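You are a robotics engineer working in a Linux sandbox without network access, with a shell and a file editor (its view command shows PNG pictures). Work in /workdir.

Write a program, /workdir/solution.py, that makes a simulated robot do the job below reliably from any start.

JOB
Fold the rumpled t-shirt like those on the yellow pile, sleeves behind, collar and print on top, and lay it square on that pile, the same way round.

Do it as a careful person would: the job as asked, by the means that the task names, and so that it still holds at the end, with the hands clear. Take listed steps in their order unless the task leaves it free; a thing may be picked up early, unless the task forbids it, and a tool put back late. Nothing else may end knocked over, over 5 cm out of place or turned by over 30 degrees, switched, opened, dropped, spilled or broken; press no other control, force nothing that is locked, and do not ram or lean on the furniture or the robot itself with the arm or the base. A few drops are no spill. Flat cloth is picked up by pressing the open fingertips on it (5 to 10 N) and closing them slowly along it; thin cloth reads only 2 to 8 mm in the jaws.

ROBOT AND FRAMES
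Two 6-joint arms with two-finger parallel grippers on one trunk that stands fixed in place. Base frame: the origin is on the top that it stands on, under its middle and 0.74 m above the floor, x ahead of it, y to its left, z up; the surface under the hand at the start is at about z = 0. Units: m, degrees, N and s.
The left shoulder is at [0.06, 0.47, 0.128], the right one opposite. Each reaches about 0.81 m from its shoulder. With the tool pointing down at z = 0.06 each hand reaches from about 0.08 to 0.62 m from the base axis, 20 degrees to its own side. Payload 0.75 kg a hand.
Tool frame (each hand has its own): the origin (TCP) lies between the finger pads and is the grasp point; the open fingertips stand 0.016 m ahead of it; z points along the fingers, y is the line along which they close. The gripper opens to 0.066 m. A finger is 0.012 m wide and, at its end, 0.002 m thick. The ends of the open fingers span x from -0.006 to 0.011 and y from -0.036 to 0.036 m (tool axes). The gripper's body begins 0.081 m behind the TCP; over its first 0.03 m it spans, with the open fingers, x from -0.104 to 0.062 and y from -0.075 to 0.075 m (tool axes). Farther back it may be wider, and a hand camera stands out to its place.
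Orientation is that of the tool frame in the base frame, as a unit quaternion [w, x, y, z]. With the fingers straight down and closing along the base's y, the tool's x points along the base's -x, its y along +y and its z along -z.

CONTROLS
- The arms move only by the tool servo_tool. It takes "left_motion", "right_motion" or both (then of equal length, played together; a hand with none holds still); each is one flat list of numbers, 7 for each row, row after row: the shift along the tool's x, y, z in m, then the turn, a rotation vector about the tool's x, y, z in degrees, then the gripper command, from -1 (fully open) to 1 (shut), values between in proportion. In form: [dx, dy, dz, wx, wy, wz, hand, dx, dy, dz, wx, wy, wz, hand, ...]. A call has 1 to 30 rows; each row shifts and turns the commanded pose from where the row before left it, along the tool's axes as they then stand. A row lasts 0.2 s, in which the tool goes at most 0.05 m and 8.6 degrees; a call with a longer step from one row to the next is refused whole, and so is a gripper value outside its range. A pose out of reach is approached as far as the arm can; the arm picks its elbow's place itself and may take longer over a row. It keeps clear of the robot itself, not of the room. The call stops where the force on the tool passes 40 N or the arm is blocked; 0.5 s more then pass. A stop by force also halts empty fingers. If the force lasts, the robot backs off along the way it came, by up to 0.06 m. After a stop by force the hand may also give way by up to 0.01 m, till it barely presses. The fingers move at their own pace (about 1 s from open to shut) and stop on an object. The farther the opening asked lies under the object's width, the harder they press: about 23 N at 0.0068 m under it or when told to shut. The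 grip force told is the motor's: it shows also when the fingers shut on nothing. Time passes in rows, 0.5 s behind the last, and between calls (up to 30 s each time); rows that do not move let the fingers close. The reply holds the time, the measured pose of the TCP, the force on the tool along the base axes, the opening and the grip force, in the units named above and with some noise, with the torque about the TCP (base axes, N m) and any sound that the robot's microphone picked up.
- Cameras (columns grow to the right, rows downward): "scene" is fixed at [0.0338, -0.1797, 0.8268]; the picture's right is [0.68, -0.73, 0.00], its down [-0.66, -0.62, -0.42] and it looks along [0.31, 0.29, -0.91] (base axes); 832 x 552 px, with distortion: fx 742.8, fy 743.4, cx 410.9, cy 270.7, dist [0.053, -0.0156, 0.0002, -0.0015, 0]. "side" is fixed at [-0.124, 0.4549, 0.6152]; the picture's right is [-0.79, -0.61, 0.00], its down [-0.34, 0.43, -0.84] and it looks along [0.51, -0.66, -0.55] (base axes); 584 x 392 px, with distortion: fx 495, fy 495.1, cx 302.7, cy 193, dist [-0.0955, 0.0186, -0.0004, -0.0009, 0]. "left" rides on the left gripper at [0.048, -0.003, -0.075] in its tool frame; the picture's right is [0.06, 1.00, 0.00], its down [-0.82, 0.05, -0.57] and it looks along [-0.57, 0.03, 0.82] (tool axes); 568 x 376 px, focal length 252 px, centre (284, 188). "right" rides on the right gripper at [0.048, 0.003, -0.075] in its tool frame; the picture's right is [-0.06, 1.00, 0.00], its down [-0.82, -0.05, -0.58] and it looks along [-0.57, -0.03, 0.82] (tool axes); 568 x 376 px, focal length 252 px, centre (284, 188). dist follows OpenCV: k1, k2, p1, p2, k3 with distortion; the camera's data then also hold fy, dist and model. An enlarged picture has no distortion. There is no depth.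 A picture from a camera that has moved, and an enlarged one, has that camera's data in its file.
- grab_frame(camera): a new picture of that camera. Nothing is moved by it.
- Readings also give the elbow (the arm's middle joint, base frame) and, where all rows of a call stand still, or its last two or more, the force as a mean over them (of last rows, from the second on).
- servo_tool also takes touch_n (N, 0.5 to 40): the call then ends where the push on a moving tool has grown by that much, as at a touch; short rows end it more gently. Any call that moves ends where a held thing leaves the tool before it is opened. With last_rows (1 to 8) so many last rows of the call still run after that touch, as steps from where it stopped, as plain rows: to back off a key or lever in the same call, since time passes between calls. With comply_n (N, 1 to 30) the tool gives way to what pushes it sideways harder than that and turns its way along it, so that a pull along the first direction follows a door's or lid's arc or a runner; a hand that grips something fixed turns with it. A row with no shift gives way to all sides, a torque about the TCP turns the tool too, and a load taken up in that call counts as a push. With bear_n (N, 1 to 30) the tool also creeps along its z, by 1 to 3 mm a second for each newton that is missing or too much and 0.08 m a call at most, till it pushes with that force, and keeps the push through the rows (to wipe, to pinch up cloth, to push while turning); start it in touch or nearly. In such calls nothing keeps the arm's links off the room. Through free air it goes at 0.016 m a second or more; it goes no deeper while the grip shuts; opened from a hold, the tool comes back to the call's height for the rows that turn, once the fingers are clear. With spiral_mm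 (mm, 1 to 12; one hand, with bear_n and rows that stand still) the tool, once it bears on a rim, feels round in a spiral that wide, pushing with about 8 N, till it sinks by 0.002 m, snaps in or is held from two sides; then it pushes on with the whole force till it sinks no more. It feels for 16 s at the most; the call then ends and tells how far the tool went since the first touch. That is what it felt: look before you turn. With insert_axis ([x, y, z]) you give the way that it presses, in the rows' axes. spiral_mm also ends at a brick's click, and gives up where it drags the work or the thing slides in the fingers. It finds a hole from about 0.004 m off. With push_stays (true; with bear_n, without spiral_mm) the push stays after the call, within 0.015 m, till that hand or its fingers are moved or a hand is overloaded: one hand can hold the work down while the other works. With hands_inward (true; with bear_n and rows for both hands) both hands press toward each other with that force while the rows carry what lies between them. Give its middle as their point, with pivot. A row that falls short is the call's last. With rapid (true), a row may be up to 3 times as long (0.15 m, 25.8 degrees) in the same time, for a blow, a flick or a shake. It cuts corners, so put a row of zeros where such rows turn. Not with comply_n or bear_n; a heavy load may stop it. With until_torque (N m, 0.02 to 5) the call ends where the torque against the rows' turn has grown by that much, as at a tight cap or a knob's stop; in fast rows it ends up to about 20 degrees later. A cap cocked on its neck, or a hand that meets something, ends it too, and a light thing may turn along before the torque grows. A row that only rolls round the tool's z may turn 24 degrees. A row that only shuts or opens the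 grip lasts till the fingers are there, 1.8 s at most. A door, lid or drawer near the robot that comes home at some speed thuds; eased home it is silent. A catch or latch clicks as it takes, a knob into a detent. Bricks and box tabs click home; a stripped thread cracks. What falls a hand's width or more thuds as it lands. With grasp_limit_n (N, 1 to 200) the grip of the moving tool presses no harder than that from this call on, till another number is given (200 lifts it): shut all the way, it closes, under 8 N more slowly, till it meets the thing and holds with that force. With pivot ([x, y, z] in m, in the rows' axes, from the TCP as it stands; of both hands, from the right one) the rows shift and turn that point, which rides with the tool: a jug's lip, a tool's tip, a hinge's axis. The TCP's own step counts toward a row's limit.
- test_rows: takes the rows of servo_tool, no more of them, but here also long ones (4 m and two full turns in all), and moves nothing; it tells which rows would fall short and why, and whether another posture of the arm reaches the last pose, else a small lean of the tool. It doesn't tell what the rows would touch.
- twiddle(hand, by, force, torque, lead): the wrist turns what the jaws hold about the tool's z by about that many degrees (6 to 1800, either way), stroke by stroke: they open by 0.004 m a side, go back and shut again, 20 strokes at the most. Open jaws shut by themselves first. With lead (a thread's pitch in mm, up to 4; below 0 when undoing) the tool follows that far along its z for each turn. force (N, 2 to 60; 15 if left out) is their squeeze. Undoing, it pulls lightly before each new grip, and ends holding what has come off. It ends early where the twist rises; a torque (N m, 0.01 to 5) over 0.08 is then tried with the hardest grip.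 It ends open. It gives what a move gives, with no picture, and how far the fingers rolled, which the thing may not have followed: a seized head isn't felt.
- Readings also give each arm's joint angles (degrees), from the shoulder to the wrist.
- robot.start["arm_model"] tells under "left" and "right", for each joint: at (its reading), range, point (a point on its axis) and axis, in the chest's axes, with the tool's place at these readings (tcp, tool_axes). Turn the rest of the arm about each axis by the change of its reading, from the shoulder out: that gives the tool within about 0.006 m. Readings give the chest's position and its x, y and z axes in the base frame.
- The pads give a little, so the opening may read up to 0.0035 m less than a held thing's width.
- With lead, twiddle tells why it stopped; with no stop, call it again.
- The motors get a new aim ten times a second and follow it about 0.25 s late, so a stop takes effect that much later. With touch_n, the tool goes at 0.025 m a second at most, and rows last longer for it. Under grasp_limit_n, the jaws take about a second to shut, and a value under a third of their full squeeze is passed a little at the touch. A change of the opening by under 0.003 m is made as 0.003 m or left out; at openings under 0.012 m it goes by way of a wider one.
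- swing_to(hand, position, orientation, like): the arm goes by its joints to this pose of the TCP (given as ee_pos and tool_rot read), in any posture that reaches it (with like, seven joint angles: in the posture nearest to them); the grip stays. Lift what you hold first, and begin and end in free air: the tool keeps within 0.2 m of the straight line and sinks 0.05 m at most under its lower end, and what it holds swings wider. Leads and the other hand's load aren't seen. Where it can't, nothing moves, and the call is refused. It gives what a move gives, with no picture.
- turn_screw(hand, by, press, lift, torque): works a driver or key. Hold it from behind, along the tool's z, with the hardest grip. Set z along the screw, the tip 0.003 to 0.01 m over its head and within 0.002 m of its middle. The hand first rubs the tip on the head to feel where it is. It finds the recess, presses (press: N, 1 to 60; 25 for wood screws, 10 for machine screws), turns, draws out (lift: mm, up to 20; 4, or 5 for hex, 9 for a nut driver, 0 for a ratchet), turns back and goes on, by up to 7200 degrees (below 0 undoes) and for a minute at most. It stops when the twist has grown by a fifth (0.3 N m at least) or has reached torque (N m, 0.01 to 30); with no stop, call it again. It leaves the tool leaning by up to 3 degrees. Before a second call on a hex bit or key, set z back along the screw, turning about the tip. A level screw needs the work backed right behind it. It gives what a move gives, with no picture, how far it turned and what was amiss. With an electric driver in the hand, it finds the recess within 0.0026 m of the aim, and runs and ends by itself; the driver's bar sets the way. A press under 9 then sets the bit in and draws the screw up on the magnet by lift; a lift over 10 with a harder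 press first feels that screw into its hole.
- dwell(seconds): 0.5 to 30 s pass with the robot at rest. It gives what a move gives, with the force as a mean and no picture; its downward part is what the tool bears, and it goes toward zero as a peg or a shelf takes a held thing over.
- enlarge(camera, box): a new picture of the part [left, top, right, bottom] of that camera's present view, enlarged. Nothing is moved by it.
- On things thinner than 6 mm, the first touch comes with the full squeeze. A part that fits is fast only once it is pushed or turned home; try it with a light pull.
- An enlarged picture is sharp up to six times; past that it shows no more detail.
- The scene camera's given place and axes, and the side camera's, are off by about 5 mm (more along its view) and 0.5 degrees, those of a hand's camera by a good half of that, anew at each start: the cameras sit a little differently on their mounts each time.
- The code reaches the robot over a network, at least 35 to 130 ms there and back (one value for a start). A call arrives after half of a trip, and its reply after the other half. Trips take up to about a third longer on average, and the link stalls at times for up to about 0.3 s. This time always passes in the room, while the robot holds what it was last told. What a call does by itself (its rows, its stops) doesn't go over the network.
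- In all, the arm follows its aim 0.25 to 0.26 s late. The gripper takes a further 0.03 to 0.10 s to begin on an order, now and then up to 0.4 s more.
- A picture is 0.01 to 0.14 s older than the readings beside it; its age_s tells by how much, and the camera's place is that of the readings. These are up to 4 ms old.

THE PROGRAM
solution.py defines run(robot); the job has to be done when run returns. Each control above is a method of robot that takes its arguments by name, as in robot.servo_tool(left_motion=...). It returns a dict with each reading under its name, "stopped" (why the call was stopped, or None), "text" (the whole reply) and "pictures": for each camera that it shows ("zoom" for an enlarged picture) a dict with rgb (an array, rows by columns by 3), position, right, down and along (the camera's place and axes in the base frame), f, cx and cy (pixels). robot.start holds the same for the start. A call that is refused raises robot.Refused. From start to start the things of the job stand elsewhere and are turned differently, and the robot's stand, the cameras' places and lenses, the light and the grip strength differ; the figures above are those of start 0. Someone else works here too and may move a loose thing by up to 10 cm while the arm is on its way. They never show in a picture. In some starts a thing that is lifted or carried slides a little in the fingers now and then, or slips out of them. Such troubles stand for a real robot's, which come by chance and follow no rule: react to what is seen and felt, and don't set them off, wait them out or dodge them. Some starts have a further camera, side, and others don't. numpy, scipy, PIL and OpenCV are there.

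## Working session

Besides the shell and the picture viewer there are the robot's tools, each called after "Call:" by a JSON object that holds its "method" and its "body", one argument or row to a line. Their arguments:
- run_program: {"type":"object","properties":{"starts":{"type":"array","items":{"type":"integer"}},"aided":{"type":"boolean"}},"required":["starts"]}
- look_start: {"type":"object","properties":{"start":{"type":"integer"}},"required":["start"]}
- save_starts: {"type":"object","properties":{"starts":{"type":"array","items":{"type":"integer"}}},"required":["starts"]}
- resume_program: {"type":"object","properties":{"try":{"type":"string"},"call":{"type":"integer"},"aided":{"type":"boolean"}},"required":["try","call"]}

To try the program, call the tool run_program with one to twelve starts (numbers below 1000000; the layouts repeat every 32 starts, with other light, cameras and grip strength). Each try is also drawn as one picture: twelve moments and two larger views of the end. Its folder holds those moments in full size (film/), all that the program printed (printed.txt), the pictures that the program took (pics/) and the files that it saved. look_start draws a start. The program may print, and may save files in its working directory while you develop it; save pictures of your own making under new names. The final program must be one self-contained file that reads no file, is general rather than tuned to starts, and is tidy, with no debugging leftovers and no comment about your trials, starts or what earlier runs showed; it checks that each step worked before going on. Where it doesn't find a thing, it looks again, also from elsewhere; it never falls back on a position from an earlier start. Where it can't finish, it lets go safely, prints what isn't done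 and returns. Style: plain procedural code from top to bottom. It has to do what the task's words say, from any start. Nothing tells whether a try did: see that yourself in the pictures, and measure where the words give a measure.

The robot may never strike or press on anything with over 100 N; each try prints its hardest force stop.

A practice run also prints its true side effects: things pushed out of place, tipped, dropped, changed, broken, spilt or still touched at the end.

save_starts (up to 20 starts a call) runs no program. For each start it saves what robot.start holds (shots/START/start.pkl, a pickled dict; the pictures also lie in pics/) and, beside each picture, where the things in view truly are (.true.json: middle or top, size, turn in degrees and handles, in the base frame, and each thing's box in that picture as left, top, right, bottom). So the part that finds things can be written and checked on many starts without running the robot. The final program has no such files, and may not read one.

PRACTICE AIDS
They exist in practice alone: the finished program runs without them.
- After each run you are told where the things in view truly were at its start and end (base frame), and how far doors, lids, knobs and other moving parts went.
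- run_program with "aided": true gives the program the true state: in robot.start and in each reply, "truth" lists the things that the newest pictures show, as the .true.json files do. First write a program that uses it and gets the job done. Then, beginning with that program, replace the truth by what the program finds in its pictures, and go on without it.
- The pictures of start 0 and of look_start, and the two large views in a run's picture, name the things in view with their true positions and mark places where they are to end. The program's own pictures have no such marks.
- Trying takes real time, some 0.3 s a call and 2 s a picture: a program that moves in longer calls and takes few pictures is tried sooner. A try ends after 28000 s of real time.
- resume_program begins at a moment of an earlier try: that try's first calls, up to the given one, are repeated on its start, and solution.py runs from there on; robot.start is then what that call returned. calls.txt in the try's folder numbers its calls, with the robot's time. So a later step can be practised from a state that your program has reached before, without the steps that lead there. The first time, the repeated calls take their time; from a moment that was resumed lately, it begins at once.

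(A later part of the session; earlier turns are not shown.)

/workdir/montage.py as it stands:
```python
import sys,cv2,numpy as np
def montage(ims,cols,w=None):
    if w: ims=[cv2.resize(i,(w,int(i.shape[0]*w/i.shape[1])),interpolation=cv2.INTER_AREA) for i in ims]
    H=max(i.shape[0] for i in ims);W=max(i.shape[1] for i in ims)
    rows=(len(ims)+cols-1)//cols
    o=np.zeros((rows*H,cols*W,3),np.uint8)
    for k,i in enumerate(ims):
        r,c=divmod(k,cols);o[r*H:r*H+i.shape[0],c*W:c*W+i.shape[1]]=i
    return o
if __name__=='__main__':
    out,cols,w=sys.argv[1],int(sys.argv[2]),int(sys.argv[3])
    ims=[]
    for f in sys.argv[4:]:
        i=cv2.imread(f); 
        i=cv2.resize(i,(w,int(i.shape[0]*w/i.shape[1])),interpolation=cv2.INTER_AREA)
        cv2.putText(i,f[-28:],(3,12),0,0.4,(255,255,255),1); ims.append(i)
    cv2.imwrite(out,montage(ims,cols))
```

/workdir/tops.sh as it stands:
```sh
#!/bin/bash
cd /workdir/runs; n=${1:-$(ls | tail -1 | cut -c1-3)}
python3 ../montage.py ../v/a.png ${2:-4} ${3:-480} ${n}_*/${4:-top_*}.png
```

Call:
{"method": "run_program", "body": {
  "starts": [0,6,9,12,13,19,5,4,10,21],
  "aided": true
}}

```text
start 0: the program ran to its end; ended at 41 s after 26 calls; force stops 0; side effects: none; picture: runs/012_start0/film.png
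truly, at the start (base frame, m): yellow t-shirt middle [0.362, 0.06, 0.023], its own corners (two of the hem, then the upper outer ends) [[0.44, 0.106, 0.002], [0.356, 0.14, 0.015], [0.282, 0.127, 0.011], [0.426, -0.026, 0.001]], the middle of its top edge [0.249, 0.06, 0.015], 24% lying open; folded yellow t-shirt middle [0.303, -0.365, 0.051], turned -90.0 degrees; folded white t-shirt middle [0.323, 0.457, 0.071], turned -91.0 degrees; folded white t-shirt middle [0.324, 0.454, 0.05], turned -90.0 degrees; folded yellow t-shirt middle [0.303, -0.371, 0.03], turned -89.0 degrees; folded white t-shirt middle [0.322, 0.449, 0.03], turned -89.0 degrees; folded yellow t-shirt middle [0.308, -0.366, 0.01], turned -91.0 degrees; folded white t-shirt middle [0.328, 0.455, 0.01], turned -91.0 degrees
truly, at the end (base frame, m): yellow t-shirt middle [0.418, 0.041, 0.009], its own corners (two of the hem, then the upper outer ends) [[0.34, -0.085, 0.003], [0.25, 0.056, 0.027], [0.437, 0.265, 0.012], [0.459, -0.134, 0.003]], the middle of its top edge [0.502, 0.084, 0.017], 64% lying open; folded white t-shirt middle [0.323, 0.457, 0.071], turned -91.0 degrees; folded white t-shirt middle [0.324, 0.454, 0.05], turned -90.0 degrees; folded yellow t-shirt middle [0.303, -0.365, 0.051], turned -90.0 degrees; folded white t-shirt middle [0.322, 0.449, 0.03], turned -89.0 degrees; folded yellow t-shirt middle [0.303, -0.371, 0.03], turned -89.0 degrees; folded white t-shirt middle [0.328, 0.455, 0.01], turned -91.0 degrees; folded yellow t-shirt middle [0.308, -0.366, 0.01], turned -91.0 degrees; caddy cross wall middle [0.455, -0.763, 0.037], turned 0.0 degrees; marker plate middle [0.335, -0.79, 0.008], turned -90.0 degrees

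start 6: the program ran to its end; ended at 36 s after 24 calls; force stops 0; side effects: none; picture: runs/012_start6/film.png
truly, at the start (base frame, m): yellow t-shirt middle [0.313, 0.099, 0.023], its own corners (two of the hem, then the upper outer ends) [[0.398, 0.133, 0.002], [0.319, 0.18, 0.015], [0.244, 0.177, 0.011], [0.364, 0.005, 0.001]], the middle of its top edge [0.202, 0.115, 0.015], 24% lying open; folded white t-shirt middle [0.323, 0.457, 0.071], turned -91.0 degrees; folded white t-shirt middle [0.324, 0.454, 0.05], turned -90.0 degrees; folded yellow t-shirt middle [0.303, -0.365, 0.051], turned -90.0 degrees; folded white t-shirt middle [0.322, 0.449, 0.03], turned -89.0 degrees; folded yellow t-shirt middle [0.303, -0.371, 0.03], turned -89.0 degrees; folded yellow t-shirt middle [0.308, -0.366, 0.01], turned -91.0 degrees; folded white t-shirt middle [0.328, 0.455, 0.01], turned -91.0 degrees
truly, at the end (base frame, m): yellow t-shirt middle [0.362, 0.032, 0.006], its own corners (two of the hem, then the upper outer ends) [[0.185, -0.132, 0.004], [0.168, 0.16, 0.002], [0.453, 0.241, 0.008], [0.39, -0.156, 0.004]], the middle of its top edge [0.436, 0.074, 0.009], 79% lying open; folded white t-shirt middle [0.323, 0.457, 0.071], turned -91.0 degrees; folded white t-shirt middle [0.324, 0.454, 0.05], turned -90.0 degrees; folded yellow t-shirt middle [0.303, -0.365, 0.051], turned -90.0 degrees; folded white t-shirt middle [0.322, 0.449, 0.03], turned -89.0 degrees; folded yellow t-shirt middle [0.303, -0.371, 0.03], turned -89.0 degrees; folded white t-shirt middle [0.328, 0.455, 0.01], turned -91.0 degrees; folded yellow t-shirt middle [0.308, -0.366, 0.01], turned -91.0 degrees; caddy cross wall middle [0.455, -0.763, 0.037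], turned 0.0 degrees; marker plate middle [0.335, -0.79, 0.008], turned -90.0 degrees

start 9: the program ran to its end; ended at 37 s after 24 calls; force stops 0; side effects: none; picture: runs/012_start9/film.png
truly, at the start (base frame, m): yellow t-shirt middle [0.292, 0.055, 0.023], its own corners (two of the hem, then the upper outer ends) [[0.383, 0.062, 0.002], [0.322, 0.13, 0.015], [0.25, 0.151, 0.011], [0.312, -0.05, 0.001]], the middle of its top edge [0.191, 0.104, 0.015], 24% lying open; folded yellow t-shirt middle [0.303, -0.365, 0.051], turned -90.0 degrees; folded yellow t-shirt middle [0.303, -0.371, 0.03], turned -89.0 degrees; folded white t-shirt middle [0.323, 0.457, 0.071], turned -91.0 degrees; folded yellow t-shirt middle [0.308, -0.366, 0.01], turned -91.0 degrees; folded white t-shirt middle [0.324, 0.454, 0.05], turned -90.0 degrees; folded white t-shirt middle [0.322, 0.449, 0.03], turned -89.0 degrees; folded white t-shirt middle [0.328, 0.455, 0.01], turned -91.0 degrees
truly, at the end (base frame, m): yellow t-shirt middle [0.379, 0.03, 0.004], its own corners (two of the hem, then the upper outer ends) [[0.201, -0.144, 0.004], [0.167, 0.152, 0.002], [0.454, 0.246, 0.011], [0.462, -0.155, 0.011]], the middle of its top edge [0.543, 0.052, 0.002], 92% lying open; folded white t-shirt middle [0.323, 0.457, 0.071], turned -91.0 degrees; folded white t-shirt middle [0.324, 0.454, 0.05], turned -90.0 degrees; folded yellow t-shirt middle [0.303, -0.365, 0.051], turned -90.0 degrees; folded white t-shirt middle [0.322, 0.449, 0.03], turned -89.0 degrees; folded yellow t-shirt middle [0.303, -0.371, 0.03], turned -89.0 degrees; folded white t-shirt middle [0.328, 0.455, 0.01], turned -91.0 degrees; folded yellow t-shirt middle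 [0.308, -0.366, 0.01], turned -91.0 degrees; caddy cross wall middle [0.455, -0.763, 0.037], turned 0.0 degrees; marker plate middle [0.335, -0.79, 0.008], turned -90.0 degrees

start 12: the program ran to its end; ended at 56 s after 40 calls; force stops 0; side effects: none; picture: runs/012_start12/film.png
truly, at the start (base frame, m): yellow t-shirt middle [0.236, 0.052, 0.023], its own corners (two of the hem, then the upper outer ends) [[0.325, 0.034, 0.002], [0.285, 0.116, 0.015], [0.22, 0.155, 0.011], [0.227, -0.055, 0.001]], the middle of its top edge [0.151, 0.126, 0.015], 24% lying open; folded white t-shirt middle [0.323, 0.457, 0.071], turned -91.0 degrees; folded white t-shirt middle [0.323, 0.454, 0.05], turned -90.0 degrees; folded yellow t-shirt middle [0.303, -0.365, 0.051], turned -90.0 degrees; folded white t-shirt middle [0.322, 0.449, 0.03], turned -89.0 degrees; folded white t-shirt middle [0.327, 0.456, 0.01], turned -91.0 degrees; folded yellow t-shirt middle [0.303, -0.371, 0.03], turned -89.0 degrees; folded yellow t-shirt middle [0.308, -0.365, 0.01], turned -91.0 degrees
truly, at the end (base frame, m): yellow t-shirt middle [0.306, 0.043, 0.009], its own corners (two of the hem, then the upper outer ends) [[0.246, -0.087, 0.002], [0.079, 0.082, 0.013], [0.237, 0.183, 0.013], [0.496, -0.08, 0.01]], the middle of its top edge [0.456, 0.128, 0.002], 77% lying open; folded white t-shirt middle [0.323, 0.457, 0.071], turned -91.0 degrees; folded yellow t-shirt middle [0.303, -0.365, 0.051], turned -90.0 degrees; folded white t-shirt middle [0.323, 0.454, 0.05], turned -90.0 degrees; folded yellow t-shirt middle [0.303, -0.371, 0.03], turned -89.0 degrees; folded white t-shirt middle [0.322, 0.449, 0.03], turned -89.0 degrees; folded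 yellow t-shirt middle [0.308, -0.365, 0.01], turned -91.0 degrees; folded white t-shirt middle [0.327, 0.456, 0.01], turned -91.0 degrees; caddy cross wall middle [0.455, -0.763, 0.037], turned 0.0 degrees; marker plate middle [0.335, -0.79, 0.008], turned -90.0 degrees
STOPPED stopped in row 6 (left hand): the arm was blocked; the commanded pose is now the measured one

start 13: the program ran to its end; ended at 35 s after 18 calls; force stops 0; side effects: none; picture: runs/012_start13/film.png
truly, at the start (base frame, m): yellow t-shirt middle [0.321, 0.117, 0.023], its own corners (two of the hem, then the upper outer ends) [[0.394, 0.172, 0.002], [0.306, 0.197, 0.015], [0.234, 0.175, 0.011], [0.394, 0.039, 0.001]], the middle of its top edge [0.209, 0.105, 0.015], 24% lying open; folded white t-shirt middle [0.323, 0.507, 0.071], turned -91.0 degrees; folded white t-shirt middle [0.323, 0.504, 0.05], turned -90.0 degrees; folded white t-shirt middle [0.322, 0.499, 0.03], turned -89.0 degrees; folded yellow t-shirt middle [0.303, -0.315, 0.051], turned -90.0 degrees; folded white t-shirt middle [0.327, 0.506, 0.01], turned -91.0 degrees; folded yellow t-shirt middle [0.303, -0.321, 0.03], turned -89.0 degrees; folded yellow t-shirt middle [0.308, -0.315, 0.01], turned -91.0 degrees
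truly, at the end (base frame, m): yellow t-shirt middle [0.332, 0.064, 0.004], its own corners (two of the hem, then the upper outer ends) [[0.13, -0.074, 0.009], [0.143, 0.21, 0.011], [0.452, 0.249, 0.012], [0.422, -0.117, 0.001]], the middle of its top edge [0.509, 0.065, 0.002], 93% lying open; folded white t-shirt middle [0.323, 0.507, 0.071], turned -91.0 degrees; folded white t-shirt middle [0.323, 0.504, 0.05], turned -90.0 degrees; folded yellow t-shirt middle [0.303, -0.315, 0.051], turned -90.0 degrees; folded white t-shirt middle [0.322, 0.499, 0.03], turned -89.0 degrees; folded yellow t-shirt middle [0.303, -0.321, 0.03], turned -89.0 degrees; folded white t-shirt middle [0.327, 0.506, 0.01], turned -91.0 degrees; folded yellow t-shirt middle [0.308, -0.315, 0.01], turned -91.0 degrees; caddy cross wall middle [0.455, -0.713, 0.037], turned 0.0 degrees; marker plate middle [0.335, -0.74, 0.008], turned -90.0 degrees; caddy cross wall middle [0.455, -0.751, 0.037], turned 0.0 degrees

start 19: the program ran to its end; ended at 60 s after 39 calls; force stops 0; side effects: none; picture: runs/012_start19/film.png
truly, at the start (base frame, m): yellow t-shirt middle [0.227, 0.099, 0.023], its own corners (two of the hem, then the upper outer ends) [[0.303, 0.15, 0.002], [0.216, 0.179, 0.015], [0.143, 0.161, 0.011], [0.297, 0.017, 0.001]], the middle of its top edge [0.115, 0.091, 0.015], 23% lying open; folded white t-shirt middle [0.273, 0.507, 0.071], turned -91.0 degrees; folded white t-shirt middle [0.274, 0.504, 0.05], turned -90.0 degrees; folded yellow t-shirt middle [0.253, -0.315, 0.051], turned -90.0 degrees; folded white t-shirt middle [0.272, 0.499, 0.03], turned -89.0 degrees; folded yellow t-shirt middle [0.253, -0.321, 0.03], turned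 -89.0 degrees; folded white t-shirt middle [0.278, 0.505, 0.01], turned -91.0 degrees; folded yellow t-shirt middle [0.258, -0.316, 0.01], turned -91.0 degrees; caddy cross wall middle [0.405, -0.713, 0.037], turned 0.0 degrees; caddy cross wall middle [0.405, -0.751, 0.037], turned 0.0 degrees; marker plate middle [0.285, -0.74, 0.008], turned -90.0 degrees; cross wall holder middle [0.405, -0.77, 0.008], turned -90.0 degrees; pink memo block middle [0.195, -0.78, 0.039], turned -90.0 degrees
truly, at the end (base frame, m): yellow t-shirt middle [0.352, 0.058, 0.007], its own corners (two of the hem, then the upper outer ends) [[0.195, -0.11, 0.008], [0.143, 0.15, 0.013], [0.356, 0.161, 0.023], [0.427, -0.086, 0.001]], the middle of its top edge [0.488, 0.082, 0.004], 81% lying open; folded white t-shirt middle [0.273, 0.507, 0.071], turned -91.0 degrees; folded white t-shirt middle [0.274, 0.504, 0.05], turned -90.0 degrees; folded yellow t-shirt middle [0.253, -0.315, 0.051], turned -90.0 degrees; folded white t-shirt middle [0.272, 0.499, 0.03], turned -89.0 degrees; folded yellow t-shirt middle [0.253, -0.321, 0.03], turned -89.0 degrees; folded white t-shirt middle [0.278, 0.505, 0.01], turned -91.0 degrees; folded yellow t-shirt middle [0.258, -0.316, 0.01], turned -91.0 degrees; caddy cross wall middle [0.405, -0.713, 0.037], turned 0.0 degrees; caddy cross wall middle [0.405, -0.751, 0.037], turned 0.0 degrees; marker plate middle [0.285, -0.74, 0.008], turned -90.0 degrees; cross wall holder middle [0.405, -0.77, 0.008], turned -90.0 degrees; pink memo block middle [0.195, -0.78, 0.039], turned -90.0 degrees
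STOPPED stopped in row 1 (left hand): the arm was blocked; the commanded pose is now the measured one

start 5: the program ran to its end; ended at 56 s after 38 calls; force stops 0; side effects: none; picture: runs/012_start5/film.png
truly, at the start (base frame, m): yellow t-shirt middle [0.276, 0.049, 0.023], its own corners (two of the hem, then the upper outer ends) [[0.365, 0.069, 0.002], [0.294, 0.127, 0.015], [0.22, 0.136, 0.011], [0.312, -0.053, 0.001]], the middle of its top edge [0.169, 0.081, 0.015], 24% lying open; folded white t-shirt middle [0.323, 0.507, 0.071], turned -91.0 degrees; folded yellow t-shirt middle [0.303, -0.315, 0.051], turned -90.0 degrees; folded white t-shirt middle [0.323, 0.504, 0.05], turned -90.0 degrees; folded white t-shirt middle [0.322, 0.499, 0.03], turned -89.0 degrees; folded yellow t-shirt middle [0.303, -0.321, 0.03], turned -89.0 degrees; folded yellow t-shirt middle [0.308, -0.315, 0.01], turned -91.0 degrees; folded white t-shirt middle [0.327, 0.506, 0.01], turned -91.0 degrees
truly, at the end (base frame, m): yellow t-shirt middle [0.389, 0.068, 0.008], its own corners (two of the hem, then the upper outer ends) [[0.195, -0.051, 0.012], [0.207, 0.179, 0.015], [0.457, 0.22, 0.013], [0.474, -0.117, 0.001]], the middle of its top edge [0.568, 0.077, 0.002], 82% lying open; folded yellow t-shirt middle [0.303, -0.315, 0.051], turned -90.0 degrees; folded yellow t-shirt middle [0.303, -0.321, 0.03], turned -89.0 degrees; folded yellow t-shirt middle [0.308, -0.315, 0.01], turned -91.0 degrees; folded white t-shirt middle [0.323, 0.507, 0.071], turned -91.0 degrees; folded white t-shirt middle [0.323, 0.504, 0.05], turned -90.0 degrees; folded white t-shirt middle [0.322, 0.499, 0.03], turned -89.0 degrees; folded white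 t-shirt middle [0.327, 0.506, 0.01], turned -91.0 degrees

start 4: the program ran to its end; ended at 40 s after 21 calls; force stops 0; side effects: none; picture: runs/012_start4/film.png
truly, at the start (base frame, m): yellow t-shirt middle [0.261, 0.073, 0.023], its own corners (two of the hem, then the upper outer ends) [[0.343, 0.111, 0.002], [0.262, 0.153, 0.015], [0.187, 0.146, 0.011], [0.317, -0.019, 0.001]], the middle of its top edge [0.149, 0.082, 0.015], 24% lying open; folded white t-shirt middle [0.323, 0.507, 0.071], turned -91.0 degrees; folded white t-shirt middle [0.324, 0.504, 0.05], turned -90.0 degrees; folded white t-shirt middle [0.322, 0.499, 0.03], turned -89.0 degrees; folded white t-shirt middle [0.328, 0.505, 0.01], turned -91.0 degrees; folded yellow t-shirt middle [0.303, -0.315, 0.051], turned -90.0 degrees; folded yellow t-shirt middle [0.303, -0.321, 0.03], turned -89.0 degrees; folded yellow t-shirt middle [0.308, -0.316, 0.01], turned -91.0 degrees
truly, at the end (base frame, m): yellow t-shirt middle [0.383, 0.098, 0.01], its own corners (two of the hem, then the upper outer ends) [[0.212, -0.048, 0.031], [0.269, 0.218, 0.018], [0.456, 0.246, 0.001], [0.47, -0.069, 0.001]], the middle of its top edge [0.527, 0.108, 0.002], 70% lying open; folded white t-shirt middle [0.323, 0.507, 0.071], turned -91.0 degrees; folded white t-shirt middle [0.324, 0.504, 0.05], turned -90.0 degrees; folded white t-shirt middle [0.322, 0.499, 0.03], turned -89.0 degrees; folded yellow t-shirt middle [0.303, -0.315, 0.051], turned -90.0 degrees; folded white t-shirt middle [0.328, 0.505, 0.01], turned -91.0 degrees; folded yellow t-shirt middle [0.303, -0.321, 0.03], turned -89.0 degrees; folded yellow t-shirt middle [0.308, -0.316, 0.01], turned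 -91.0 degrees; caddy cross wall middle [0.455, -0.713, 0.037], turned 0.0 degrees; caddy cross wall middle [0.455, -0.751, 0.037], turned 0.0 degrees

start 10: the program ran to its end; ended at 35 s after 18 calls; force stops 0; side effects: none; picture: runs/012_start10/film.png
truly, at the start (base frame, m): yellow t-shirt middle [0.257, 0.069, 0.023], its own corners (two of the hem, then the upper outer ends) [[0.346, 0.086, 0.002], [0.278, 0.147, 0.015], [0.204, 0.159, 0.011], [0.288, -0.034, 0.001]], the middle of its top edge [0.151, 0.107, 0.015], 24% lying open; folded yellow t-shirt middle [0.303, -0.365, 0.051], turned -90.0 degrees; folded white t-shirt middle [0.323, 0.457, 0.071], turned -91.0 degrees; folded yellow t-shirt middle [0.303, -0.371, 0.03], turned -89.0 degrees; folded white t-shirt middle [0.324, 0.454, 0.05], turned -90.0 degrees; folded yellow t-shirt middle [0.308, -0.366, 0.01], turned -91.0 degrees; folded white t-shirt middle [0.322, 0.449, 0.03], turned -89.0 degrees; folded white t-shirt middle [0.328, 0.455, 0.01], turned -91.0 degrees
truly, at the end (base frame, m): yellow t-shirt middle [0.365, -0.026, 0.008], its own corners (two of the hem, then the upper outer ends) [[0.506, -0.093, 0.002], [0.51, 0.155, 0.011], [0.22, 0.143, 0.008], [0.279, -0.168, 0.004]], the middle of its top edge [0.213, -0.079, 0.012], 77% lying open; folded white t-shirt middle [0.323, 0.457, 0.071], turned -91.0 degrees; folded white t-shirt middle [0.324, 0.454, 0.05], turned -90.0 degrees; folded yellow t-shirt middle [0.303, -0.365, 0.051], turned -90.0 degrees; folded white t-shirt middle [0.322, 0.449, 0.03], turned -89.0 degrees; folded yellow t-shirt middle [0.303, -0.371, 0.03], turned -89.0 degrees; folded white t-shirt middle [0.328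, 0.455, 0.01], turned -91.0 degrees; folded yellow t-shirt middle [0.308, -0.366, 0.01], turned -91.0 degrees; caddy cross wall middle [0.455, -0.763, 0.037], turned 0.0 degrees; marker plate middle [0.335, -0.79, 0.008], turned -90.0 degrees

start 21: the program ran to its end; ended at 30 s after 17 calls; force stops 0; side effects: none; picture: runs/012_start21/film.png
truly, at the start (base frame, m): yellow t-shirt middle [0.274, 0.03, 0.023], its own corners (two of the hem, then the upper outer ends) [[0.365, 0.025, 0.002], [0.314, 0.101, 0.015], [0.245, 0.13, 0.011], [0.28, -0.077, 0.001]], the middle of its top edge [0.18, 0.092, 0.015], 24% lying open; folded yellow t-shirt middle [0.303, -0.365, 0.051], turned -90.0 degrees; folded yellow t-shirt middle [0.303, -0.371, 0.03], turned -89.0 degrees; folded white t-shirt middle [0.323, 0.457, 0.071], turned -91.0 degrees; folded yellow t-shirt middle [0.308, -0.366, 0.01], turned -91.0 degrees; folded white t-shirt middle [0.324, 0.454, 0.05], turned -90.0 degrees; folded white t-shirt middle [0.322, 0.449, 0.03], turned -89.0 degrees; folded white t-shirt middle [0.328, 0.455, 0.01], turned -91.0 degrees
truly, at the end (base frame, m): yellow t-shirt middle [0.215, 0.062, 0.019], its own corners (two of the hem, then the upper outer ends) [[0.237, 0.07, 0.052], [0.288, 0.174, 0.002], [0.217, 0.111, 0.001], [0.214, -0.056, 0.001]], the middle of its top edge [0.101, 0.056, 0.01], 35% lying open; folded white t-shirt middle [0.323, 0.457, 0.071], turned -91.0 degrees; folded white t-shirt middle [0.324, 0.454, 0.05], turned -90.0 degrees; folded yellow t-shirt middle [0.303, -0.365, 0.051], turned -90.0 degrees; folded white t-shirt middle [0.322, 0.449, 0.03], turned -89.0 degrees; folded yellow t-shirt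 middle [0.303, -0.371, 0.03], turned -89.0 degrees; folded white t-shirt middle [0.328, 0.455, 0.01], turned -91.0 degrees; folded yellow t-shirt middle [0.308, -0.366, 0.01], turned -91.0 degrees; caddy cross wall middle [0.455, -0.763, 0.037], turned 0.0 degrees
STOPPED stopped in row 8 (left hand): the arm was blocked (hand on the other arm); the commanded pose is now the measured one
```

```bash
cd /workdir; ./tops.sh "" 4 440; grep -E "NOTE|STOP|REACH|cannot" runs/012_start*/log.txt | cut -c1-200
```

```text
runs/012_start12/log.txt:STOPPED stopped in row 6 (left hand): the arm was blocked; the commanded pose is now the measured one
runs/012_start19/log.txt:STOPPED stopped in row 1 (left hand): the arm was blocked; the commanded pose is now the measured one
runs/012_start21/log.txt:STOPPED stopped in row 8 (left hand): the arm was blocked (hand on the other arm); the commanded pose is now the measured one
```

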